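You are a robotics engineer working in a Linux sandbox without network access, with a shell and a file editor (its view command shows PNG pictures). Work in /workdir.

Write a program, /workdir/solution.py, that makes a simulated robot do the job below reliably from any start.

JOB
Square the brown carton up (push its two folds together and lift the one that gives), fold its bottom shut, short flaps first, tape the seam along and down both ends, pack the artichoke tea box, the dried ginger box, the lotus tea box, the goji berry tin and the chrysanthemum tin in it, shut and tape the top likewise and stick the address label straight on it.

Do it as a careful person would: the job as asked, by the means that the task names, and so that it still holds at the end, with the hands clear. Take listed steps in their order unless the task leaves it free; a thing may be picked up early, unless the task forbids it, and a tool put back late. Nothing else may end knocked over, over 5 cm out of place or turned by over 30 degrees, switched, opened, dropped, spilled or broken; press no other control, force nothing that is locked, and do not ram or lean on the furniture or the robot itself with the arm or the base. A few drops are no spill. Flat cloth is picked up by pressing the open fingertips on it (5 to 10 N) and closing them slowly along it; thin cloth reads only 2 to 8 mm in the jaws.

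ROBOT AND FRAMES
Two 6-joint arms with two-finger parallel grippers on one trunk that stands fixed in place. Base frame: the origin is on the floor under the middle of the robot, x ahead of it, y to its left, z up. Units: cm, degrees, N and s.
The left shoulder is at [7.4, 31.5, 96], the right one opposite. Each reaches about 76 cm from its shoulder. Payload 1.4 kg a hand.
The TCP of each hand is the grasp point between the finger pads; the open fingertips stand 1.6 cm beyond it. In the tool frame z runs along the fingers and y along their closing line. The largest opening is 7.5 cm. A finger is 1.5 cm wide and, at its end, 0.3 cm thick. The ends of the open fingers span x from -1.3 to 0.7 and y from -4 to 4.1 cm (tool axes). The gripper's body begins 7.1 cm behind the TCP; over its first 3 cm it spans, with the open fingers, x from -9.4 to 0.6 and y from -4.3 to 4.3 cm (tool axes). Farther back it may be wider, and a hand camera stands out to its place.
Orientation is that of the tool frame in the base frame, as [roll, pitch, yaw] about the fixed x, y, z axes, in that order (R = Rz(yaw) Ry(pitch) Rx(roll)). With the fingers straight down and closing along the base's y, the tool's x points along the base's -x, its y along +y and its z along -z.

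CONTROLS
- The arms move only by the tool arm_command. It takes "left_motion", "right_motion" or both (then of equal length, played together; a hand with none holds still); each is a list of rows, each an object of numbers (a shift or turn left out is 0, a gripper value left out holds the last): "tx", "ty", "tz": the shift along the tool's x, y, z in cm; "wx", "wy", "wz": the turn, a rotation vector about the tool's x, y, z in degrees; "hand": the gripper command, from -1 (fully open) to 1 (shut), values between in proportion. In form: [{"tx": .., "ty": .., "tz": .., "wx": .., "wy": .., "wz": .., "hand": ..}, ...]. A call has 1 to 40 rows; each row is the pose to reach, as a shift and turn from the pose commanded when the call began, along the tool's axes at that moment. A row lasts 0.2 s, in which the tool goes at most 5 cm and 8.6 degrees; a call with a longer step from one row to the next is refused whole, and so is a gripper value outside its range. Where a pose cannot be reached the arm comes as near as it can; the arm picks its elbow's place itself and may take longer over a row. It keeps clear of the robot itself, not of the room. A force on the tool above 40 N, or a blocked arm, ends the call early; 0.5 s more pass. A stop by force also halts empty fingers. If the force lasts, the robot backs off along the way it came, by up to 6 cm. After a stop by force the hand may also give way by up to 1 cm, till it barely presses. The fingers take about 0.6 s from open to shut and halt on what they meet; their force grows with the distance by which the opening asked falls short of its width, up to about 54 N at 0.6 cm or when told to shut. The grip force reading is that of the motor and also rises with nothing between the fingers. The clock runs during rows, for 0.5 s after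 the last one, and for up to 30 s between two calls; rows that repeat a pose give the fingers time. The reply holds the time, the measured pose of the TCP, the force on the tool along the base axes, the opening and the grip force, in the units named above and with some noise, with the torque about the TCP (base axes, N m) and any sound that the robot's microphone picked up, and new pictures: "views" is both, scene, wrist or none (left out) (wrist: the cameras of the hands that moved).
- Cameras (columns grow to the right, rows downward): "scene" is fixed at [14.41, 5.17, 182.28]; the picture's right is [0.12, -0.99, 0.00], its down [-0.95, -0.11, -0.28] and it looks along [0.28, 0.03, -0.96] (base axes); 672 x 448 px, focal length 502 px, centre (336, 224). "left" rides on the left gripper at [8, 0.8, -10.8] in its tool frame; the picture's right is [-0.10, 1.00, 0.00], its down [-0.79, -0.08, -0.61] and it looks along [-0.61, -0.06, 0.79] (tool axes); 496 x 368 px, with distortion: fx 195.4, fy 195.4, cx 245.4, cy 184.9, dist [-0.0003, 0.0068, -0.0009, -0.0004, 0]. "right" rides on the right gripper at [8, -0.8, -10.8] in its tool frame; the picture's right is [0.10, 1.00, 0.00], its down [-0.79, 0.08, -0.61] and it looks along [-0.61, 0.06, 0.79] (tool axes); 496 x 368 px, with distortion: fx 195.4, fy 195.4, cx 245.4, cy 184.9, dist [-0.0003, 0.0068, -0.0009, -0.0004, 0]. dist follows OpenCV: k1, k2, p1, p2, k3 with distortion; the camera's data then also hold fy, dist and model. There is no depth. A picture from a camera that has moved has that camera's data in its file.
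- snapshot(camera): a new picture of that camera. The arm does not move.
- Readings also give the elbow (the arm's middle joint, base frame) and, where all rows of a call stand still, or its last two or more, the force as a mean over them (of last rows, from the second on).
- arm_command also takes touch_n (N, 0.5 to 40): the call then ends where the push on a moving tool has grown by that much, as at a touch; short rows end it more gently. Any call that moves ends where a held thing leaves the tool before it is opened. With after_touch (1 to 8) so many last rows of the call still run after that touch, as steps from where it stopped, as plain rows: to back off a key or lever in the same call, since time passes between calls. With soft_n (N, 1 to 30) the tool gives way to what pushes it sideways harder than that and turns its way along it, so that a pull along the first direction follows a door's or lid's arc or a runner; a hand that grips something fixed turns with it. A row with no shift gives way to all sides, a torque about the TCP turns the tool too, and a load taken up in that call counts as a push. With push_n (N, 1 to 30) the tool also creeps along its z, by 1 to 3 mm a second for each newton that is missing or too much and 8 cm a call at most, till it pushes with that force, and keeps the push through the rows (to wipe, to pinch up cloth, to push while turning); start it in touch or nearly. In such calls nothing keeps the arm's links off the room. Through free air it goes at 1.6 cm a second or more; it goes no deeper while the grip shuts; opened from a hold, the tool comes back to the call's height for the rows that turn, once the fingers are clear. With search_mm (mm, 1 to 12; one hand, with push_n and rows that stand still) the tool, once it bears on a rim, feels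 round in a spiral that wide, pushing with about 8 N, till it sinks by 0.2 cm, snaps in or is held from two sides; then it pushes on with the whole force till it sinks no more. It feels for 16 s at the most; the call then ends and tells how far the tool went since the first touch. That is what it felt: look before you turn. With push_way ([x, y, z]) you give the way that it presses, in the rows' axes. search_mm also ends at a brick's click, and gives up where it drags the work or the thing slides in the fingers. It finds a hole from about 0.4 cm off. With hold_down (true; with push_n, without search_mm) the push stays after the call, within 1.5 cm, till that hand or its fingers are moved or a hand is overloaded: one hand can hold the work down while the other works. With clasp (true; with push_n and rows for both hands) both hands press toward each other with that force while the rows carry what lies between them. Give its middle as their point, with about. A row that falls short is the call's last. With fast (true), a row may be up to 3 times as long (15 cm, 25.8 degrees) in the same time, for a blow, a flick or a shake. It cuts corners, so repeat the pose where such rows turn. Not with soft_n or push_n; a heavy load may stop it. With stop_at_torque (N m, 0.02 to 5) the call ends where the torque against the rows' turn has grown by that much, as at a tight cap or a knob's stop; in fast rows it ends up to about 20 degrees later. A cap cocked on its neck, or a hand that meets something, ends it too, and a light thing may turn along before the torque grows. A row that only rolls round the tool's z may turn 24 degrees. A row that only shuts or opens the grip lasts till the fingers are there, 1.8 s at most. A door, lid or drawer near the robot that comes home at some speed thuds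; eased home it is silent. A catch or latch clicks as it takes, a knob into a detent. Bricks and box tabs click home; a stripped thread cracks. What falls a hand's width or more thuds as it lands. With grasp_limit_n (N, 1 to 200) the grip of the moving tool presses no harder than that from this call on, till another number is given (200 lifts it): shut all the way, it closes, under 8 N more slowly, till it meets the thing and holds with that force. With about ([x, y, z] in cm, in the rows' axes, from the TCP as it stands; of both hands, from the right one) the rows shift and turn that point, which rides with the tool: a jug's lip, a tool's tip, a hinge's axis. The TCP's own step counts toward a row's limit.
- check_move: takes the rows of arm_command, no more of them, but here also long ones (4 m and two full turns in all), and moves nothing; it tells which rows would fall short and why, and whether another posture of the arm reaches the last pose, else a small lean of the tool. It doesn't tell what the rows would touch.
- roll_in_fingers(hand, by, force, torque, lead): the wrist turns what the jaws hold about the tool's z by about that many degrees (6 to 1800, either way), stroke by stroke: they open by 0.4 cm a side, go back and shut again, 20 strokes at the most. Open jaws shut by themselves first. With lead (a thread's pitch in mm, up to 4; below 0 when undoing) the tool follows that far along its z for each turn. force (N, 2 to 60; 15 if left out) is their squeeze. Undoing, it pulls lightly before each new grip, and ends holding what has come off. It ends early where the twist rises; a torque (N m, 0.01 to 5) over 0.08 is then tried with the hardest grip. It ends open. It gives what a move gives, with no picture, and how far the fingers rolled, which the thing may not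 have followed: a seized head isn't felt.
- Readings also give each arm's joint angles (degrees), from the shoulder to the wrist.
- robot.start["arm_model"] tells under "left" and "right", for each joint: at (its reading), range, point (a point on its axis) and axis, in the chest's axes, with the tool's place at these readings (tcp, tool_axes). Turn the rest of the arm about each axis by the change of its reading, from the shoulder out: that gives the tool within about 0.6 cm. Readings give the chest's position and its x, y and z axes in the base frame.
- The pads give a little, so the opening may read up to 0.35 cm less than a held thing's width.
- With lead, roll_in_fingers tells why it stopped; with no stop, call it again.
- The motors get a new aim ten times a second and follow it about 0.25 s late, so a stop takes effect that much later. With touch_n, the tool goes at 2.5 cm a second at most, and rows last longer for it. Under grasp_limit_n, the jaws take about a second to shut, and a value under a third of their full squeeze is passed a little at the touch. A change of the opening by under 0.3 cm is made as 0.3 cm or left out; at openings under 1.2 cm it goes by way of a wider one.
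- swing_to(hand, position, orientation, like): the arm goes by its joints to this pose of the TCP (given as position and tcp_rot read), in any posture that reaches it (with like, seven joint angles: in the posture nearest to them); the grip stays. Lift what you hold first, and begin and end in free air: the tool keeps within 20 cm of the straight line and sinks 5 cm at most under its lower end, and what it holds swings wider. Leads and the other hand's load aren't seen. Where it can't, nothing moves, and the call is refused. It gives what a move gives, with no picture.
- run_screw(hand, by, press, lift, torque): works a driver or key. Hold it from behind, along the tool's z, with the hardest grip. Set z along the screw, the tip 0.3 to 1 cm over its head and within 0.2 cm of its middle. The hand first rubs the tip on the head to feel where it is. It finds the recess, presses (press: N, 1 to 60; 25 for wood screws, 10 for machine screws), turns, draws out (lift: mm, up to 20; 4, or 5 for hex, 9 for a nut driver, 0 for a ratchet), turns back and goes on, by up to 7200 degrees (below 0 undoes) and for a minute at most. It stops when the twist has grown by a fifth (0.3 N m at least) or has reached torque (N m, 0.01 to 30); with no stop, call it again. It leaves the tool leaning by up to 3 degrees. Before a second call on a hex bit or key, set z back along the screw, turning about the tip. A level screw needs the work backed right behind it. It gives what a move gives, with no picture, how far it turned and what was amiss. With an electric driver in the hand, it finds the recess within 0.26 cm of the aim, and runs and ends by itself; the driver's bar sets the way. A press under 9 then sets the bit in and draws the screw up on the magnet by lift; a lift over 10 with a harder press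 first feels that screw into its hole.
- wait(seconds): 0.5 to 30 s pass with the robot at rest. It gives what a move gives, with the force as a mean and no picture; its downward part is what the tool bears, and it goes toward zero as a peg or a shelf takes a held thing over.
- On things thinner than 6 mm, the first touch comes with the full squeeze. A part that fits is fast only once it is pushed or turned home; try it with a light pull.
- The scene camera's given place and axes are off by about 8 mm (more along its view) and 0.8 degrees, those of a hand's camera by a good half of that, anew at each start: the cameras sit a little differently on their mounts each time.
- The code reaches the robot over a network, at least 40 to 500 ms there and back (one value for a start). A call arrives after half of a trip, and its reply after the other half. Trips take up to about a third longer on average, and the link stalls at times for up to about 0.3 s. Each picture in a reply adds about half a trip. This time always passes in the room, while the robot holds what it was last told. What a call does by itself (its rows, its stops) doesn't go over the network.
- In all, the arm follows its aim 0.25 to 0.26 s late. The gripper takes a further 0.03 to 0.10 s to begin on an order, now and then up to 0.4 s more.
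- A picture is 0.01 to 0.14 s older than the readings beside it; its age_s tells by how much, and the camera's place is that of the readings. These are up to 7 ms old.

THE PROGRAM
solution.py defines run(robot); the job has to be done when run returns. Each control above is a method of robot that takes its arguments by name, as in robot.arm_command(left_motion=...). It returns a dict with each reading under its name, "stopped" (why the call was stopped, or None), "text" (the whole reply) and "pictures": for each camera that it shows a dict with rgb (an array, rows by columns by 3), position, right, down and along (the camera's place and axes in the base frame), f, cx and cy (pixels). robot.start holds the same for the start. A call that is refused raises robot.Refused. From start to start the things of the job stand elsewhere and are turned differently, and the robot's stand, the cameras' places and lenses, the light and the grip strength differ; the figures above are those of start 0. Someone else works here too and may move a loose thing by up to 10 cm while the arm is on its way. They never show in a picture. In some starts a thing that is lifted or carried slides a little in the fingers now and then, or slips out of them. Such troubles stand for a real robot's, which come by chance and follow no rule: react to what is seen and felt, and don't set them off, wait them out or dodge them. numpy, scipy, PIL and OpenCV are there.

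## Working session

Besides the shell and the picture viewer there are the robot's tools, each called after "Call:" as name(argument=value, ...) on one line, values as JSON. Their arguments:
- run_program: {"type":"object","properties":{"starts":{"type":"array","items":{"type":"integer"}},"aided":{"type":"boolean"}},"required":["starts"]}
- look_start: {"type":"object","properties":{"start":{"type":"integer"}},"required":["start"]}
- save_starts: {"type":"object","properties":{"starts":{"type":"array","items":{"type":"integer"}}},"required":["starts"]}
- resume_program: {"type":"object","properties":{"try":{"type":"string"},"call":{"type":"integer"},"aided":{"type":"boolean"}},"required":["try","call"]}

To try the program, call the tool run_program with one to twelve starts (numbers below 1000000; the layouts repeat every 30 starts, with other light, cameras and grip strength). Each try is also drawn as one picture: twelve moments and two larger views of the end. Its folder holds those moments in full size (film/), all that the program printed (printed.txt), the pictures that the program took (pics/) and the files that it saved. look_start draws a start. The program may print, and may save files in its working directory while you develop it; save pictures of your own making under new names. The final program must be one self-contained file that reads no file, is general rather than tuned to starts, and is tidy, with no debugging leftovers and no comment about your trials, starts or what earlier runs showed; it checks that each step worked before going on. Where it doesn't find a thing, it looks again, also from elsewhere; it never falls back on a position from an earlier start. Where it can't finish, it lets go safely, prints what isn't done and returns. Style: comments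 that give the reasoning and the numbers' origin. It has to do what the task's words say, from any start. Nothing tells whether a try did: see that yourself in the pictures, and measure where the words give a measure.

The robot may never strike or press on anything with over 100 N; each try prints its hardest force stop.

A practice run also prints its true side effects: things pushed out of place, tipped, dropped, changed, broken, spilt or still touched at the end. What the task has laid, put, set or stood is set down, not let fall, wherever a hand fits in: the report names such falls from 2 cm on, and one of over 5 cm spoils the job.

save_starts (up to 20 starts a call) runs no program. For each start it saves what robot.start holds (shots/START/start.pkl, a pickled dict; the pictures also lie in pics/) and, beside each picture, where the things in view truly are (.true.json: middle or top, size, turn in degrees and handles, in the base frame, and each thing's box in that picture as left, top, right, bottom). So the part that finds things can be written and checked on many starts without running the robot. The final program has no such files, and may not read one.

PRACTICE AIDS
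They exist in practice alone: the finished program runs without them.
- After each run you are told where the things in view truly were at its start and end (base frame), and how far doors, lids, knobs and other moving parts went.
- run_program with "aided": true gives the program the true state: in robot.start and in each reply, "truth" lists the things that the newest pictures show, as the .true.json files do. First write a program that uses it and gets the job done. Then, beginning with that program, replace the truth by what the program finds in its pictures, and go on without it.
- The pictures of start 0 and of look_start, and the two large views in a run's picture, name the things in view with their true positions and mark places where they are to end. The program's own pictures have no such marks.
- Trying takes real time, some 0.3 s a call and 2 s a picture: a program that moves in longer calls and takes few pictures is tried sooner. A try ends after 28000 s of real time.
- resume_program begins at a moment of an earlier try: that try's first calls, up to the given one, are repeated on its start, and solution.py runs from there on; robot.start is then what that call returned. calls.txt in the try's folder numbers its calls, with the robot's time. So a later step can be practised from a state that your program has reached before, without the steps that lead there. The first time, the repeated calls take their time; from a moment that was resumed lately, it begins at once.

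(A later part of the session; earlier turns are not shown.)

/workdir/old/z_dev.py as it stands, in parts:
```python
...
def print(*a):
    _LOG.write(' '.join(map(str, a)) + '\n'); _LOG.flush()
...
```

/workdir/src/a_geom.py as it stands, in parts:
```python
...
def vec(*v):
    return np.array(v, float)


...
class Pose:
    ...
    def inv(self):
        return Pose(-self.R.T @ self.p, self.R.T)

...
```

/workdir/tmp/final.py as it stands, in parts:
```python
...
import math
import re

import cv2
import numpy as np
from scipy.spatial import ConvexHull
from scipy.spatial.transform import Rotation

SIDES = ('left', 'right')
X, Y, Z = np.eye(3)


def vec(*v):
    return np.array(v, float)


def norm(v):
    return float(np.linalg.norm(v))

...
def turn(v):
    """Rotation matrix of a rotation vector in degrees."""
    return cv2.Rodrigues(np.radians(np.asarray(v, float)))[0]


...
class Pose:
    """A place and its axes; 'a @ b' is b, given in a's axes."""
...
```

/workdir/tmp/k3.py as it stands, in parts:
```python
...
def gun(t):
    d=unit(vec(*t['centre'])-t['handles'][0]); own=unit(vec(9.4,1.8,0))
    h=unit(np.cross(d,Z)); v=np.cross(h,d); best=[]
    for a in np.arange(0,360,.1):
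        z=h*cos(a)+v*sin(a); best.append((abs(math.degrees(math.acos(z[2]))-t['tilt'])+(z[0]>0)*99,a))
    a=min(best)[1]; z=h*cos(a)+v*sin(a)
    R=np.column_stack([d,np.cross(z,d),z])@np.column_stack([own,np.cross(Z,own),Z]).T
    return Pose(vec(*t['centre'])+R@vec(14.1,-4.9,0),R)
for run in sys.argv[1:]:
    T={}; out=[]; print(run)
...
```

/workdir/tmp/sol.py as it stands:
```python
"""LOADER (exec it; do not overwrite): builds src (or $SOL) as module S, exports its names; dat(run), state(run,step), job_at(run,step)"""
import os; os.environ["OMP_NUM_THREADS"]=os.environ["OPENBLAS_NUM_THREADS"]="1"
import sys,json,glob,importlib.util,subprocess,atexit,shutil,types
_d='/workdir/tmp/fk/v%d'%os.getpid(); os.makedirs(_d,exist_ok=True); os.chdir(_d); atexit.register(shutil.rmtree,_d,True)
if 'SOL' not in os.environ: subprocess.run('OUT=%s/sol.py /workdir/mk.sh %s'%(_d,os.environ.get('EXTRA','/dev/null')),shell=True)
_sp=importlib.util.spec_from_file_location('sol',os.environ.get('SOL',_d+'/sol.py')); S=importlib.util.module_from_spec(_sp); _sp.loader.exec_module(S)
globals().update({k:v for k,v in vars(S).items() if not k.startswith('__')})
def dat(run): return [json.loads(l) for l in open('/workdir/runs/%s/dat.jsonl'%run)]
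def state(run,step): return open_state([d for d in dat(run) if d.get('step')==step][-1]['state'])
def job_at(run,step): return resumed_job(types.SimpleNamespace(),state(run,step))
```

```bash
cd /workdir; sed -i 's/math.acos(z\[2\])/math.acos(np.clip(z[2],-1,1))/; s/np.arange(0,360,.1)/np.arange(0,360,.25)/' tmp/k3.py; python3 tmp/k3.py 044_start92 045_start98 046_start104 047_start104 052_start104 050_start98
```

```text
044_start92
162 top(0.4 8.5) r(-0.4 12.8 -1.7 y-3.7)  r(-0.2 12.8 -5.5 y-3.2)
045_start98
438 top(-0.1 8.7) -(-1.5 12.6 -1.6 y-1.4)  srsr(-1.3 12.7 -5.8 y-1.1)
046_start104
164 top(-0.7 10.2) r(-1.1 12.7 -2.0 y-1.1) -r- -(-1.1 12.6 -6.9 y-1.1)
180 top(-0.7 10.2) -(-1.4 12.7 -1.9 y-2.0) --- -(-1.2 12.6 -7.0 y-1.6)
194 top(-0.8 10.4) -(-1.9 12.8 -5.6 y-3.1) - -(-1.4 12.8 -8.4 y-2.1)
212 top(-1.0 10.7) -(-1.2 12.7 -0.9 y-1.3) --- -(-1.3 12.7 -6.1 y-1.7)
229 top(-0.7 10.1) -(-1.5 12.7 -2.0 y-1.8) --- -(-1.4 12.7 -6.9 y-1.8)
047_start104
159 top(-0.2 8.4) r(-0.9 12.7 -2.1 y-1.1)  r(-0.6 12.7 -7.0 y-2.1)
165 top(-0.3 8.4) r(-1.2 12.7 -1.7 y-2.2)  r(-1.1 12.7 -7.0 y-1.9)
181 top(-0.7 10.1) r(-0.2 12.7 -1.7 y-1.7)  r(-0.3 12.6 -7.0 y-1.7)
191 top(-0.3 9.8) r(-0.4 12.8 -1.6 y4.4)  r(-0.0 12.8 -6.6 y4.9)
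197 top(-0.2 9.8) r(-0.4 12.7 -1.6 y-4.0)  r(-0.5 12.7 -6.9 y-4.5)
205 top(-0.2 9.8) -(-1.5 12.8 -1.8 y-2.3)  r(-1.3 12.7 -7.0 y-1.9)
211 top(-0.5 10.3) -(-1.4 12.7 -2.1 y-2.3)  -(-1.1 12.8 -7.2 y-1.4)
221 top(-0.4 8.7) -(-1.3 12.6 -1.8 y-1.8)  sr(-1.1 12.7 -7.1 y-1.4)
227 top(-0.4 8.6) -(-1.5 12.7 -1.9 y-2.3)  r(-1.2 12.7 -7.2 y-1.9)
243 top(-0.6 10.1) r(-0.3 12.7 -1.7 y-1.8)  r(-0.2 12.7 -7.0 y-1.4)
253 top(-0.8 10.1) r(-1.4 12.8 -1.7 y1.2)  r(-1.1 12.8 -6.9 y2.0)
259 top(0.5 9.5) r(0.2 12.7 -1.8 y-2.0)  r(0.4 12.6 -6.9 y-2.0)
267 top(0.5 9.5) -(-1.8 12.7 -1.1 y-3.3)  r(-1.3 12.7 -6.6 y-2.2)
273 top(-0.7 10.2) -(-1.4 12.7 -1.9 y-2.0)  -(-1.3 12.7 -7.3 y-2.0)
052_start104
159 top(-0.1 8.4) r(-1.2 12.7 -1.9 y-2.0) r -(-0.7 12.7 -5.8 y-2.6)
166 top(1.4 7.6) -(1.4 13.0 -1.2 y2.7) sr- r(1.4 12.7 -5.4 y4.4)
178 top(-0.1 8.6) r(-1.1 12.8 -1.6 y-8.1) r- -(-0.9 12.8 -6.0 y-7.4)
184 top(-1.4 8.6) -(-1.2 12.8 -1.3 y1.8) - -(-1.7 12.7 -5.4 y0.2)
196 top(-0.2 8.4) r(-1.0 12.7 -2.0 y-3.0) r -(-0.8 12.8 -5.7 y-2.1)
203 top(-0.2 8.2) r(-1.3 12.7 -1.9 y-3.5) - r(-0.8 12.6 -5.8 y-2.4)
214 top(-0.2 8.5) r(-0.9 12.6 -2.1 y-2.6) r -(-0.9 12.6 -5.7 y-2.6)
221 top(-0.1 8.3) r(-1.0 12.8 -2.1 y-6.9) r -(-0.8 12.8 -5.9 y-6.5)
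232 top(-0.3 8.3) r(-0.8 12.8 -2.1 y3.3) - r(-1.1 12.8 -5.4 y2.2)
239 top(-0.4 8.3) r(-1.1 12.7 -1.9 y-2.5) - r(-0.8 12.6 -5.5 y-2.4)
250 top(-0.3 8.2) r(-1.1 12.7 -1.6 y-2.8) r -(-1.3 12.7 -5.7 y-3.1)
257 top(-0.5 8.2) r(-0.9 12.7 -2.3 y-2.1) r -(-1.1 12.7 -5.6 y-2.9)
268 top(-0.4 7.9) sr(-1.0 12.8 -2.3 y-6.5) r -(-0.7 12.8 -5.9 y-6.4)
275 top(-0.4 7.9) r(-0.8 12.8 -1.9 y3.3) - r(-0.9 12.8 -5.6 y2.5)
286 top(1.3 8.2) r(0.7 12.7 -2.1 y1.0) - r(0.4 12.7 -5.5 y-0.1)
050_start98
433 top(-0.1 8.5) r(-1.0 12.7 -1.9 y-1.1)  rsr(-0.9 12.7 -5.7 y-1.5)
438 top(0.1 8.6) r(-1.1 12.7 -1.7 y3.4)  rsr(-0.9 12.6 -5.9 y3.7)
447 top(0.2 8.5) r(-1.0 12.8 -1.7 y-6.4)  rsr(-0.6 12.7 -6.1 y-5.9)
452 top(0.2 8.5) r(-1.0 12.7 -1.6 y-1.4)  rsr(-0.8 12.7 -5.5 y-1.2)
461 top(0.2 8.6) r(0.1 12.7 -2.0 y-1.3)  rsr(0.3 12.7 -6.0 y-1.2)
466 top(0.2 8.4) r(-0.9 12.7 -1.7 y3.6)  rsr(-0.8 12.7 -5.9 y3.7)
475 top(0.1 8.5) r(-0.8 12.7 -1.7 y0.5)  rsr(-0.7 12.7 -5.5 y0.9)
480 top(0.8 8.4) r(-0.1 12.6 -1.7 y1.4)  rsr(-0.0 12.6 -5.9 y1.2)
489 top(0.5 8.6) r(-0.7 12.7 -1.6 y4.4)  rsr(-0.7 12.7 -5.6 y4.5)
494 top(0.3 8.7) r(-0.7 12.8 -1.7 y-5.7)  rsr(-0.4 12.7 -5.6 y-5.3)
503 top(0.1 8.7) r(-1.1 12.7 -1.7 y-1.4)  rsr(-0.5 12.7 -5.5 y-0.5)
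508 top(0.5 8.0) r(0.7 12.6 -1.6 y0.9)  rsr(0.7 12.7 -5.6 y0.9)
517 top(0.2 8.8) r(-1.1 12.6 -1.6 y3.6)  rsr(-0.9 12.7 -6.1 y3.9)
522 top(0.2 8.7) r(-0.8 12.6 -1.6 y1.4)  rsr(-0.5 12.7 -5.8 y1.7)
```

```bash
cd /workdir; python3 - <<'P'
s=open('tmp/k3.py').read()
s=s[:s.index('for run in sys.argv')]+'''
import re
for run in sys.argv[1:]:
    T={}; out=[]
    L=open('/workdir/runs/%s/log.txt'%run).read()
    bel={int(m[1]):(m[2],float(m[3])) for m in re.finditer(r'(?m)^(\\d+) ran (right|top) .*\\((\\S+) \\S+ \\S+\\)$',L)}
    for d in dat(run):
        if 'r' not in d: continue
        T.update({t['name'].replace('brown carton ',''):t for t in d['r'].get('truth',[])})
        if d['n'] not in bel: continue
        k='top' if T['brown carton']['centre'][2]<82 else 'bottom'
        try: f,b=(vec(*T[n+' %s flap'%k]['centre']) for n in ('front','back'))
        except KeyError: continue
        rim=Pose((f+b)/2,turn((T['brown carton']['yaw']+90)*Z)); g=rim.inv()@gun(T['red tape gun'])
        out.append('%s%s %4.1f(%4.1f)'%(k[0],bel[d['n']][0][0],g.p[0],bel[d['n']][1]))
    print(run[1:3],run[9:].rjust(3),'  '.join(out))
'''
open('tmp/k4.py','w').write(s)
P
python3 tmp/k4.py $(cd runs; ls -d 035_* 039_*)
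```

```text
35  60 br -0.3(-0.1)  bt  0.2( 0.4)  tr -0.5(-0.2)  tt  0.4( 0.5)
35  62 
35  64 br  0.4( 0.1)  bt -0.5( 0.1)  tr  0.5( 0.4)  tt -0.3( 0.3)
35  65 br  0.0(-0.1)  bt -0.7(-0.0)  tr -0.2(-0.3)  tt -0.1( 0.0)
35  66 br -0.2(-0.2)  bt  0.2( 0.3)  tr -0.3(-0.2)  tt  0.5( 0.2)
35  69 br -0.2( 0.0)  bt -0.1( 0.4)  tr -0.9(-0.2)  tt  0.9( 0.5)
35  71 br -0.3(-0.2)  bt  0.2( 0.3)  tr -0.5(-0.4)  tt  0.4( 0.4)
35  73 br -0.1( 0.1)  bt -0.2( 0.2)  tr -1.0(-0.3)  tt  0.2( 0.3)
35  76 br -0.8(-0.0)  bt  0.2( 0.3)  tr  0.1( 0.0)  tt  0.3( 0.3)
35  78 br -0.3( 0.1)  bt  0.1( 0.3)
35  81 br -0.3(-0.0)  bt -0.2( 0.2)  tr -0.2(-0.2)  tt  0.4( 0.2)
35  85 br -0.5(-0.1)  bt  0.1( 0.4)  tr -0.5(-0.2)  tt  0.3( 0.4)
39 100 br -0.5(-0.1)  bt -0.0( 0.2)  tr -0.6(-0.3)  tt  0.2( 0.3)
39 102 br  0.0( 0.3)  bt  0.1( 0.3)  tr -0.2( 0.0)  tt  0.2( 0.4)
39 104 br -0.5(-0.2)  bt -0.6( 0.3)  br -0.7(-0.1)  bt -0.4( 0.3)  br -0.7(-0.2)  bt -0.2( 0.3)  tr -0.5(-0.3)  tt -0.3( 0.3)  tr -0.4(-0.6)  tt  0.1( 0.3)
39 105 br -0.3( 0.1)  bt -0.3( 0.2)  tr  0.1( 0.1)  tt  0.3( 0.3)
39 108 br -0.4( 0.1)  bt -0.2( 0.2)  tr -0.4(-0.1)  tt -0.2( 0.3)
39 109 br -0.4( 0.3)  bt -0.7( 0.1)  tr -0.8(-0.3)  tt -0.6( 0.1)
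39 110 br  0.3( 0.2)  bt  0.7( 0.4)  tr -0.4(-0.2)  tt -0.0( 0.4)
39  91 br  0.1( 0.2)  bt -0.1( 0.3)  tr -0.4(-0.2)  tt  0.0( 0.3)
39  92 br  0.1( 0.2)  bt  0.5( 0.1)  br -0.3(-0.3)  br -0.0( 0.0)  bt  0.2( 0.1)  br  0.1(-0.1)  bt  0.3( 0.1)  tr  0.1(-0.2)  tt  0.0( 0.0)
39  93 
39  97 br -0.3(-0.3)  bt -0.1( 0.2)  tr -0.5(-0.4)  tt  0.2( 0.2)
39  98 br  0.8( 0.1)  bt  1.0( 0.3)  tr -0.3(-0.4)  tt -0.2( 0.3)  tr -0.3(-0.4)  tt -0.2( 0.3)  tr -0.2(-0.2)  tt -0.4( 0.2)  tr -0.3(-0.4)  tt -0.1( 0.4)
```

```bash
cd /workdir && wc -l src/*.py && cat src/f_poses.py
```

```text
     5 src/a_doc.py
   114 src/a_geom.py
   115 src/b_arm.py
   236 src/c_move.py
   170 src/d_things.py
   416 src/e_fit.py
   188 src/e_see.py
    75 src/e_truth.py
   204 src/f_poses.py
   929 src/g_job.py
    57 src/z_dev.py
    13 src/z_run.py
  2522 total


# ---------------------------------------------------------------- how the hands stand for each piece of work
# Each pose is given in the axes of what is worked on. The leans are those that keep the joints
# off their ends and the hand's body and camera off the flaps.

def tips(point, R, force=(0, 0, 0), at=None):
    return tip_at(vec(*point), R).pushing(force, at)


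def dragging(floor, side, up=0):
    """A fingertip on the flat carton, near each end of its upper layer. Far out the hand has to
    point ahead; near the robot its camera would then meet the base plate."""
    pitch = np.interp(floor.p[0], [35, 45], [0, 15])
    if side == 'left':
        return floor @ tips((2.5, 7, 0.85 + up), tool(0, pitch, -15))
    return floor @ tips((2.5, -19, 1.2 + up), tool(20, pitch, 15))


LEFT_FOLD, RIGHT_FOLD = vec(0, 11.26, 0.15), vec(0, -26.8, 0.4)  # fingertips against the flat carton's folds
SPACER = 1.45  # with this opening and the outer finger on the table, the inner one meets the right fold halfway up


def at_left_fold(point, push=0, down=0):
    return tips(point, tool(0, 8, -21), (0, -push, -down))


def at_right_fold(point, shear=FLAT, push=0, down=0, pitch=12):
    """The right fold swings about the far end of its wall."""
    return tips(point + WIDE * vec(0, cos(FLAT) - cos(shear), sin(shear) - sin(FLAT)), tool(0, pitch, 24), (0, push, -down))


def lifting(tilt, flap, along=4.5, hand=None, reach=0):
    """The right hand on the flap of the lying carton's upper wall, seen from the edge that the
    carton stands up about. The flap points at the robot (0) or up (90)."""
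    hand = flap if hand is None else hand
    point = turn(tilt * Y) @ vec(-reach, 0, WIDE + 1.5 * CARD) + along * vec(-cos(flap), 0, sin(flap))
    return tips(point, frame(vec(cos(hand), 0, -sin(hand)) * cos(30) + Y * sin(30), -vec(sin(hand), 0, cos(hand))))


def hanging(reach):
    """How the carton is lifted clear: the tilt at which the hand is right over the edge, and how far beyond the edge's
    final place that should be. Once clear it swings to 75 degrees, which takes the edge back toward the robot."""
    return math.degrees(math.atan2(reach, WIDE + 1.5 * CARD)), 0.75 * (WIDE * sin(75) - reach * cos(75))


def folding_short(side, angle, force=0, off=0):
    """A shut hand pushing a short flap (rim axes). Deeper in, it pushes nearer the hinge."""
    lean = 21 - angle / 11
    R = turn(-lean * X) @ tool(0, 33) if side == 'left' else turn(lean * X) @ tool(90, 20)
    along = max(4.6, 5.8 - 0.65 * (angle / 90) ** 2)
    return tips(on_flap(side, angle, along, 0.5 + off), R, -force * flap_normal(side, angle))


def holding_short(up=0, force=0):
    """The open left hand leans so that one fingertip presses the right flap down and the flank
    of the other the left flap. That spans 9.8 cm, and the gap between the flaps is 7.2."""
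    R = turn(-25 * X) @ tool(0, 32)
    return Pose(vec(3.2, -5, up - 0.4) - R @ vec(0, -4.05, 1.6), R).pushing(-force * Z)


BOTH = 3.2  # the opening with which one hand holds both long flaps


def rolling(wall, angle, back=0, force=(0, 0, 0), hand=None, opening=CARD):
    """A hand that pinches a flap and turns with it, so that nothing shoves the carton: the left one for the
    short flaps, the right one from the end for the long flaps (low for the near one, to pass the end of the
    far one). If it turns less than the flap (hand), it is open and only its outer finger bears on the flap."""
    hand = angle if hand is None else hand
    if wall in ('near', 'far'):
        upright, along = tool(90, 66 if wall == 'near' else 55), -(8 + back / 2) * Y
    else:
        upright, along = tool(0, 33), (1 - back / 2) * X
    face = on_flap(wall, angle, 5.7 + back, CARD / 2 + 0.3 * sin(angle - hand))
    return tips(face - opening / 2 * flap_normal(wall, hand) + along, turn(hand * np.cross(OUT[wall], Z)) @ upright, force)


def pressing(wall, angle=90, force=0):
    return rolling(wall, angle, 0, -force * flap_normal(wall, angle), 0, BOTH)


def holding_near(up=0, force=0):
    return tips((-2.2, 3, 0.45 + up), tool(0, 50), -force * Z)


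# The right hand holds the carton against the gun by friction. Near a corner it would be a mere pivot, so it presses
# as nearly in line with the roller as there is room for, and pushes a little against it: (x, y, push along y).
BRACES = dict(right=(3.8, -7.5, -2), top=(5.5, -8, 0), left=(0.5, -7, 3))


def bracing(stretch, up=0, force=0):
    """The shut hand comes from the far side of the seam, spun so that its wedge points away from the gun."""
    x, y, against = BRACES[stretch]
    return tips((x, y, 0.35 + up), tool(116, 70, 0, 45), (0, against * bool(force), -force))


GUN_GRIP = Pose([-18.5, 3.1, -1], frame([sin(10), 0, -cos(10)], -Y))  # the left hand in the gun's axes


def gun_over(y, z, lean):
    """The gun with its roller over the seam (rim axes); it lays tape toward +y, and the handle leans that way.
    Once level it also rolls a little, which keeps the hand off the table and the wrist off its stop."""
    along = -Z * cos(lean) - Y * sin(lean)
    return Pose([0, y, z], turn(7 * (lean >= 90) * Y) @ np.column_stack([along, np.cross(-X, along), -X]))


TOP, END = CARD / 2 + ROLLER_R, LONG / 2 + CARD + ROLLER_R  # the roller's middle on the top and on an end wall
TAIL = -5.5  # how far the tape goes down each end, as on the instruction board
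# The roller's way as (y, z, lean, push along y, push down, speed). So soft an arm cannot press round a corner, so the
# roller takes both in the air. With the handle 5 degrees back from the normal of what the roller bears on, the tape is cut or
# not laid, so the gun lies down past level for the left end. It leans over the right corner as far as its side plate allows.
TAPE_RIGHT = [(-LONG / 2, TOP + 2.5, 12, 0, 0, 16), (-END - 2, TOP + 1.5, 8, 0, 0, 10), (-END - 2, TAIL + 1, 8, 0, 0, 12),
              (-END, TAIL + 1, 8, 0, 0, 3), (-END, TAIL + 1, 8, 5.5, 0, 4), (-END, -0.8, 8, 5.5, 0, 4),
              (0.6 - END, TOP + 1.2, 8, 0, 0, 5), (-10.4, TOP + 1, 10, 0, 0, 6), (-10, TOP, 10, 0, 6, 5)]
TAPE_TOP = [(-5, TOP, 12, 1, 6, 5), (2, TOP, 22, 1, 6, 6), (5, TOP, 36, 1, 6, 8), (8, TOP, 52, 0.5, 6, 8)]
TAPE_LEFT = [(9, TOP, 68, 0, 5, 8), (10, TOP, 78, 0, 0, 8), (END + 1.2, TOP, 90, 0, 0, 8), (END + 1.2, -1.6, 94, 0, 0, 8),
             (END, -1.6, 94, -6.5, 0, 5), (END, TAIL + 0.4, 92, -6.5, 1.5, 4), (END, TAIL + 0.2, 92, -6.5, 1.5, 0.5),
             (END + 2, TAIL + 0.7, 90, 0, 0, 8), (END + 3, 7, 45, 0, 0, 16)]


def aloft(hand):
    """Held level, the gun bends the wrist by 8 degrees, and at the end of a call the robot may take
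    that for a blocked arm. So in free air the hand dips (rim axes), which shortens the gun's lever by a third."""
    return Pose(hand.p - [6, 0, 3], turn(35 * Y) @ hand.R)


CLASPS = dict(left=(1, 38, 25, 45), right=(-1, 40, 60, 120))


def clasping(side, force=0, off=0):
    """A fingertip against an end wall, seen from the point midway between the hands. The rest
    of the hand stays beyond the wall's plane, so that the carton can turn past it."""
    sign, lean, swing, spin = CLASPS[side]
    back = vec(-cos(swing), 0, sin(swing))
    R = frame(-sign * Y * sin(lean) - back * cos(lean), np.cross(back, Y)) @ turn(spin * Z)
    return tips(sign * (LONG / 2 + CARD + 0.3 + off) * Y, R, -sign * force * Y)


# The clasp lies this far from the far wall and over the table: level with the carton's centre of
# gravity and 4.5 cm on this side of it, so that the lifted carton tips away by its own weight.
CLASP_BACK, CLASP_UP = 12.4, 11.6


def laying_down(start, end):
    """The point between the hands while they lift the standing carton, tip it and let it down on its far wall."""
    first = start @ Pose([WIDE / 2 + CARD - CLASP_BACK, 0, CLASP_UP])
    foot = end @ Pose(-(HIGH / 2 + FLAP) * X)
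    arc = [foot @ Pose(turn(tilt * Y) @ vec(-CLASP_BACK, 0, CLASP_UP) + up * Z, turn(hands * Y))
           for tilt, hands, up in ((35, 42, 2.4), (45, 44, 0.6), (55, 44, 0), (67, 44, 0), (79, 44, 0), (90, 44, 0))]
    middle = first.toward(arc[0], 0.4)
    return [first, first + 1.5 * Z, middle + (arc[0].p[2] - 1.5 - middle.p[2]) * Z] + arc


FLOOR = 1.5 * CARD - HIGH  # of the upright carton, below its rim
# Places in the carton as (x, y, pitch), in two rows. The hand is 20 cm long in a 22 cm opening,
# so it reaches the ends pitched, with its camera toward the middle.
SLOTS = {'box': [(3.5, 6, 35), (3.5, -6, 35), (-3.5, 6.4, 35)], 'tin': [(-3.5, -0.3, 0), (-3.5, -7.2, 37)]}
GRIP_UP = 0.8  # the TCP over the middle of a thing
PAD = 0.6  # the middle of an upright finger's pad lies this far beside the TCP
OVER_FLAPS = HIGH + FLAP + 1


def packing(slot, up=0):
    """The hand comes down in the middle. Below, it leans so that its outer finger runs along the wall
    and the wrist's motor keeps off the far flap."""
    x, y, pitch = slot
    share = np.interp(up, [5, 11], [1, 0])
    lean = share * (12 if x > 0 else -8) + np.interp(up, [11, OVER_FLAPS], [0, 14])
    return Pose([share * x, y, FLOOR + BOX[2] / 2 + GRIP_UP + 0.3 + up], turn(-lean * Y) @ tool(90 * np.sign(y), pitch))


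DRAWN = 11  # how far a thing that is out of reach is drawn nearer


def hooking(pitch, spin, nearer=0, up=0):
    """The shut fingers slant across a thing's far edge, in axes at its middle that point away from
    the robot. Pulled by that edge it is also pressed down a little, so that it does not tip."""
    return tips((BOX[1] / 2 + 2 - nearer, 0, BOX[2] / 2 - 1 + up), tool(0, pitch, 0, spin))


# The right hand's ways to pinch the label, in the label's axes, the most level first. It overhangs the feeder's peel plate by 2.4 cm.
PINCHED = 1.5
LABEL_GRIPS = [tip_at(vec(PINCHED - LABEL[0] / 2, 0, 0.2), tool(yaw, pitch, 0, 90)) for pitch in (66, 58, 50) for yaw in (0, 12, -12, 24, -24)]
LABEL_PLACE = Pose([3.1, 0, CARD / 2], turn(90 * Z))  # beside the seam and along it (rim axes), as on the instruction board


def tilted(grip, pitch):
    """The same grip with the fingers turned to another pitch about the pinch."""
    pinch = Pose((PINCHED - LABEL[0] / 2) * X)
    return pinch @ Pose(R=turn((math.degrees(math.acos(-grip.R[2, 2])) - pitch) * Y)) @ pinch.inv() @ grip


def labelling(grip, up):
    """The hand that holds the label's near end so far over its place, while the far end lies there."""
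    free = LABEL[0] - PINCHED
    return LABEL_PLACE @ (tilted(grip, 64) + (free - math.sqrt(free ** 2 - min(up, 4) ** 2), 0, 0.5 + up))


DABS = [(3, 0), (0, 0), (-4.3, 0), (-4.3, 2.4), (0, 2.4), (4.3, 2.4), (4.3, -2.4), (0, -2.4), (-4.3, -2.4)]  # from the middle outward


def smoothing(along, across, up=0, force=0):
    """The shut left hand on the label."""
    return tips(LABEL_PLACE @ vec(along, across, 0.3 + up), tool(0, 30, -12), -force * Z)
```

```bash
cd /workdir && cat mk.sh fin.sh fk.sh ex.sh && cat tmp/x.py && grep -n "def " src/g_job.py
```

```text
#!/bin/bash
# mk.sh [extra files]: development build
cd /workdir; cat src/a_geom.py src/b_arm.py src/c_move.py src/d_things.py src/e_see.py src/e_fit.py src/e_truth.py src/f_poses.py src/g_job.py "$@" src/z_dev.py > ${OUT:-solution.py}
#!/bin/bash
# fin.sh : the final build, without the development layer
cd /workdir; cat src/a_doc.py src/a_geom.py src/b_arm.py src/c_move.py src/d_things.py src/e_see.py src/e_fit.py src/f_poses.py src/g_job.py src/z_run.py | grep -v '#D$' > ${OUT:-solution.py}
python3 - ${OUT:-solution.py} <<'P'
import sys,ast,builtins,re
src=open(sys.argv[1]).read(); t=ast.parse(src)
stored={n.id for n in ast.walk(t) if isinstance(n,ast.Name) and not isinstance(n.ctx,ast.Load)}|{n.name for n in ast.walk(t) if isinstance(n,(ast.FunctionDef,ast.ClassDef))}|{n.arg for n in ast.walk(t) if isinstance(n,ast.arg)}|{(a.asname or a.name) for n in ast.walk(t) if isinstance(n,(ast.Import,ast.ImportFrom)) for a in n.names}|{n.name for n in ast.walk(t) if isinstance(n,ast.ExceptHandler)}
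used={n.id for n in ast.walk(t) if isinstance(n,ast.Name) and isinstance(n.ctx,ast.Load)}|{n.attr for n in ast.walk(t) if isinstance(n,ast.Attribute) and isinstance(n.ctx,ast.Load)}
print('undefined:',{n.id for n in ast.walk(t) if isinstance(n,ast.Name)}-stored-set(dir(builtins)))
print('unused:',sorted(n for n in stored-used if n and not n.startswith('_')), 'lines',src.count('\n'),'longest',max(map(len,src.split('\n'))))
P
#!/bin/bash
cd /workdir; (python3 tmp/fake.py $1 -v > tmp/f1.txt 2>&1 &  python3 tmp/fake.py $2 -v > tmp/f2.txt 2>&1; wait); cat tmp/f1.txt tmp/f2.txt | grep -E "^[0-9]+ t|Error|Trouble|line " | sed 's/fold_long_f/FL/g; s/put_in/PI/g; s/put_gun_bac/PG/g; s/push_folds/PF/g; s/ [A-Za-z]*:arms=[2-9][.0-9]*//g; s/ PI:l.\(10x10x6\|8x5x4\)=0[.0-9]*//g' | cut -c1-${3:-250}
#!/bin/bash
cd /workdir; (cat tmp/r.py $1; echo "_steps=Job.steps
Job.steps=lambda s:[(n,f) for k,(n,f) in enumerate(_steps(s))][:5 if DEV['n']<200 else 14]") > tmp/r2.py; ./mk.sh tmp/r2.py; python3 -c "import ast;ast.parse(open('solution.py').read())"
LIMIT=1300
15:    def __init__(self, robot):
25:    def carton(self):
28:    def steps(self):
42:    def attempt(self, step):
58:    def survey(self):
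70:    def take_stock(self):
80:    def see(self, **doubts):
86:    def approach(self, opening=None, scan=(), **goals):
95:    def reach_for(self, name, side, opening, choose_way):
113:    def shift_of(self, name, side, grip):
121:    def seek(self, name):
133:    def viewpoint(self, side, point, normal):
151:    def hold(self, name, side, grip, balls):
159:    def release(self, name, place):
165:    def still_holds(self, name):
171:    def check_held(self, name):
175:    def put_back(self, name):
187:    def draw_back(self, side):
196:    def let_go(self, keep=()):
214:    def give_up(self):
221:    def ease(self, hands, shapes=(), hold=(), without=()):
233:    def best_place(self, ease, guess, spread=(3, 3, 5), pull=0.03):
244:    def ease_at(self, places, hands, shape, hold=(), without=()):
252:    def ease_to_square(self, floors):
255:    def ease_to_push(self, floors, pitch):
261:    def ease_to_overbend(self, floors):
269:    def square(self):
279:    def drag_into_place(self):
302:    def drag_way(self, start, goal):
311:    def push_folds(self, force):
317:        def both(left, right, shear, push, down=0):
320:        def beside(left, right, *ups):
324:        def tips_at():
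327:        def back_off():
361:    def overbend(self, floor, left, right):
368:        def leaning(shear, onward, inward):
386:    def ease_to_work(self, places, upright):
411:    def stand_bottom_up(self):
414:    def stand_upright(self):
417:    def stand_up(self, upright):
447:    def way_up(self, start, end, reach):
450:        def ease(places):
464:    def ease_to_lay(self, start, ends):
474:    def lay_down(self):
498:    def flap(self, wall):
501:    def fold_shut(self):
508:    def pinch(self, side, wall):
515:    def roll(self, side, wall, angle, force=0):
524:    def lag(self, side):
528:    def over_short(self, wall):
531:    def let_short_go(self, wall, rim, angle):
535:    def crease(self, wall):
546:    def true_up(self):
564:    def trued(self, wall):
569:    def fold_short_flaps(self):
597:    def fold_long_flaps(self):
637:    def turn_down(self, wall, force):
646:    def press_home(self, wall, force):
663:    def way_to_gun(self):
672:    def take_gun(self):
683:    def with_gun(self, y, z, lean, onward=0, down=0):
688:    def gun_aloft(self, y, z, lean):
691:    def roller(self):
694:    def bring_gun(self, opening=None, **goals):
704:    def tape(self):
717:    def check_flaps(self):
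724:    def too_low(self):
728:    def tack(self):
740:    def run_gun(self, stations, raised=0):
745:    def brace(self, before, stretch):
750:    def lay_strip(self):
766:    def check_tape(self):
784:    def pack_next(self):
794:    def way_to(self, name, pitch):
811:    def ease_to_reach(self, name, ways, opening):
816:    def way_to_hook(self, name):
824:    def draw_nearer(self, name):
835:    def in_carton(self, name):
839:    def put_in(self, name, slot):
870:    def way_to_label(self):
877:    def take_label(self):
895:    def stick_label(self):
914:    def smooth_label(self):
```

```bash
cd /workdir && sed -n 1,232p src/g_job.py
```

```text
# ---------------------------------------------------------------- the job

REST = dict(left=Pose([27, 36, 102], tool(-35, 25)), right=Pose([27, -36, 102], tool(35, 25)))
LOOKOUTS = [REST] + [dict(left=Pose([x, y, z], tool(-yaw, pitch)), right=Pose([x, -y, z], tool(yaw, pitch)))
                     for x, y, z, yaw, pitch in ((27, 47, 99, 35, 15), (38, 26, 103, 10, 28))]
SHUT = dict(left=0, right=0)
ATTEMPTS = 5


class Job:
    """Each step starts from what was last seen, so that it can be taken up again after a mishap."""

    def __init__(self, robot):
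        self.world = World()
        self.arms = Arms(robot, self.world.obstacles)
        self.eyes = Eyes(robot, self.arms, self.world)
        self.homes, self.fallen = {}, set()  # where each thing was picked up, and those that have slipped out
        self.packed, self.label_grip, self.site = [], None, None
        self.maybe = []  # the other states that the carton may be in if a step goes wrong
        self.flaps_held = self.taped = False

    @property
    def carton(self):
        return self.world.carton

    def steps(self):
        return [('finding the things', self.survey),
                ('squaring the carton', self.square),
                ('standing it bottom up', self.stand_bottom_up),
                ('folding the bottom shut', self.fold_shut),
                ('taping the bottom', self.tape),
                ('laying it on its side', self.lay_down),
                ('standing it upright', self.stand_upright),
                *[('packing', self.pack_next)] * len(GOODS),
                ('folding the top shut', self.fold_shut),
                ('taping the top', self.tape),
                ('sticking the label on', self.stick_label),
                ('smoothing the label', self.smooth_label)]

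    def attempt(self, step):
        for tries in range(ATTEMPTS):
            try:
                if tries:
                    self.let_go(keep=['address label'])  # it would cling to the fingers
                    self.take_stock()
                step()
                self.maybe = []
                return
            except Trouble as trouble:
                note('TROUBLE', trouble); film(self, always=True)  #D
                if tries == ATTEMPTS - 1:
                    raise

    # ------------------------------------------------------------ looking

    def survey(self):
        for poses in LOOKOUTS:
            self.arms.travel(SHUT, **poses)
            before = self.eyes.save()
            missing = self.eyes.survey()
            note('missing', missing)  #D
            if not missing:
                for name in ('carton', *LOOSE): show_look(self, name)  #D
                return
            self.eyes.restore(before)
        raise Trouble('cannot find the ' + ', '.join(missing))

    def take_stock(self):
        if self.carton:
            for poses in LOOKOUTS:
                self.arms.travel(SHUT, **poses)
                found = self.eyes.look_at_carton(others=self.maybe, scan=() if self.carton.lying or self.taped else OUT, within=18)
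                show_look(self, 'carton')  #D
                if found:
                    return
            raise Trouble('cannot find the carton')

    def see(self, **doubts):
        found = self.eyes.look_at_carton(**doubts)
        show_look(self, 'carton')  #D
        if not found:
            raise Trouble('the carton is not as expected')

    def approach(self, opening=None, scan=(), **goals):
        """Go to poses near the carton and look at it from there."""
        place = self.carton.place
        self.arms.travel(opening, **goals)
        self.see(scan=scan)
        far, round_ = place.gap(self.carton.place)
        if far > 3 or round_ > 12:
            raise Trouble('the carton has moved')

    def reach_for(self, name, side, opening, choose_way):
        """Bring the open fingers round a thing, again if it has been moved meanwhile.
        The way there, in the thing's axes, starts where the hand looks at it and ends in the grip. Gives the grip."""
        arms = self.arms
        for _ in range(5):
            *lead, grip = choose_way()
            arms.travel({side: opening}, **{side: self.world.places[name] @ lead[0]})
            if self.shift_of(name, side, grip) < 2:
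                place = self.world.places[name]
                arms.try_move(**{side: [place @ pose for pose in (*lead[1:], grip)]}, speed=7, rest=1)
                show(self, 'round', name)  #D
                # Between the fingers it may hardly show; then the grip will tell.
                if arms.tip(side)[2] < (place @ grip @ TIP)[2] + 1.5 and not self.shift_of(name, side, grip) > 1.5:
                    return grip
                arms.try_move(**{side: [place @ pose for pose in lead[::-1]]}, speed=10)
            self.seek(name)
        raise Trouble('the %s does not stay in place' % name)

    def shift_of(self, name, side, grip):
        """How far a thing is from where it was last seen, with 6 degrees as 1 cm; NaN if it does not show."""
        before = self.world.places[name]
        found = self.eyes.look_at(name, 'scene', side)
        show_look(self, name)  #D
        far, round_ = (before @ grip).gap(self.world.places[name] @ grip)
        return max(far, round_ / 6) if found else math.nan

    def seek(self, name):
        """A good may also have fallen into the carton."""
        for poses in LOOKOUTS + [dict(left=self.carton.rim @ packing(slot, OVER_FLAPS)) for slot in SLOTS['box'][:2] if name in GOODS]:
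            self.arms.travel(**poses)
            found = self.eyes.look_at(name, *CAMERAS, within=100)
            show_look(self, name)  #D
            if found and self.in_carton(name):
                raise Trouble('the %s has fallen into the carton' % name)
            if found:
                return
        raise Trouble('cannot find the ' + name)

    def viewpoint(self, side, point, normal):
        """A comfortable pose from which a hand's camera looks squarely at a point, past its fingers."""
        arms, mount = self.arms, self.eyes.mount[side]
        poses, merits = [], []
        for _ in range(500):
            way = unit(normal + 0.5 * Z + arms.dice.normal(0, 0.4, 3))
            eye = point + arms.dice.uniform(17, 28) * way
            R = tool(heading(point - eye) + arms.dice.uniform(-45, 45), arms.dice.uniform(0, 55), arms.dice.uniform(-15, 15))
            pose = Pose(eye - R @ mount.p, R)
            across, down, ahead = (pose @ mount).inv() @ point
            if abs(across) < 0.9 * ahead and -0.65 * ahead < down < 0.5 * abs(across) - 0.2 * ahead:
                poses.append(pose)
                merits.append(2.5 * way @ normal - pose.gap(arms.goal[side])[0] / 150)
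        eases = arms.ease(side, poses, self.world.obstacles(), hand_balls(arms.width(side)))
        return poses[int(np.argmax(np.minimum(eases, 2.5) + merits))]

    # ------------------------------------------------------------ holding and letting go

    def hold(self, name, side, grip, balls):
        place, home = self.world.places[name], self.homes.get(name)
        if not home or home.gap(place)[0] > 3 and name not in self.fallen:  # where someone else has put it, it belongs
            self.homes[name] = place
        self.world.places[name], self.world.holder[name] = grip.inv(), side
        self.eyes.doubt(name, SLIDE, anew=True)
        self.arms.held[side] = np.c_[grip.inv() @ balls[:, :3], balls[:, 3]]

    def release(self, name, place):
        side = self.world.holder.pop(name)
        self.world.places[name] = place
        self.eyes.doubt(name, on_table(1, 8 * (name not in TINS)), anew=True)
        self.arms.load[side], self.arms.held[side] = None, np.zeros((0, 4))

    def still_holds(self, name):
        if self.arms.width(self.world.holder[name]) < GRIPPED[name] - 1:
            self.release(name, self.homes[name])
            self.fallen.add(name)
        return name in self.world.holder

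    def check_held(self, name):
        if not self.still_holds(name):
            raise Trouble('the %s has slipped out' % name)

    def put_back(self, name):
        arms, side = self.arms, self.world.holder[name]
        home = self.homes[name] @ self.world.places[name].inv()
        arms.travel(**{side: home + 8 * Z})
        arms.try_move(**{side: [home + 2.5 * Z, home]}, speed=7)
        self.release(name, self.homes[name])
        arms.try_move(**{side: home}, speed=4)
        arms.grip(side, min(GRIPPED[name] + 2.6, 7.5), grasp_limit_n=200)
        arms.try_move(**{side: home + 9 * Z}, speed=12)
        self.eyes.look_at(name, 'scene', side)
        show_look(self, name)  #D

    def draw_back(self, side):
        """Out of touch: along the fingers and up, as far as there is room for that."""
        arms, pose = self.arms, self.arms.pose(side)
        if min(block.gap(arms.balls(side, pose)[0, 4:]) for block in self.world.obstacles()) < 2:
            backs = (0,) if side in self.world.holder.values() else (3.5, 0)
            ways = [[pose @ Pose(-back * Z) + rise * Z for rise in (0.5, up)] for up in (6, 3) for back in backs]
            eases = arms.ease(side, [way[-1] for way in ways], self.world.room(), arms.hand(side))
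            arms.try_move(**{side: ways[int(np.argmax(np.minimum(eases, 0.5)))]}, speed=8)

    def let_go(self, keep=()):
        """Draw both hands back from whatever they touch, and put back what they hold."""
        arms, holder = self.arms, self.world.holder
        self.flaps_held = False
        if self.carton and not self.taped:  # folded flaps spring back by two fifths, and the long ones hold the short ones down
            pinned = self.flap('near') > 36
            for wall in OUT:
                rest = SPRUNG if wall in ('near', 'far') else 90 if pinned else 66
                self.carton.set_flaps(min(self.flap(wall), rest), wall)
        held = [name for name in sorted(set(holder) - set(keep)) if self.still_holds(name)]
        for side in SIDES:
            if side not in holder.values() and 0.1 < arms.width(side) < 1:
                arms.try_move(**{side: arms.pose(side)}, opening={side: 2}, rest=2)
            self.draw_back(side)
        for name in held:
            self.put_back(name)
        arms.travel(SHUT, **REST)

    def give_up(self):
        for _ in range(3):
            with contextlib.suppress(Trouble):
                return self.let_go()

    # ------------------------------------------------------------ where to work

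    def ease(self, hands, shapes=(), hold=(), without=()):
        """How comfortable each of some plans is, in cm: the least gap between the room and the hands'
        poses, the carton's shapes or (on the table) the points in hold. hands: (side, balls, poses of each plan)."""
        blocks = self.world.room(without)
        eases = [self.arms.ease(side, [p for plan in plans for p in plan], blocks, balls).reshape(len(plans), -1).min(1)
                 for side, balls, plans in hands]
        if len(shapes):
            eases += [block.gap(np.array(shapes)) for block in blocks]
        if len(hold):
            eases.append(self.world.from_edge(np.array(hold)).min(1))
        return np.min(eases, axis=0)
```

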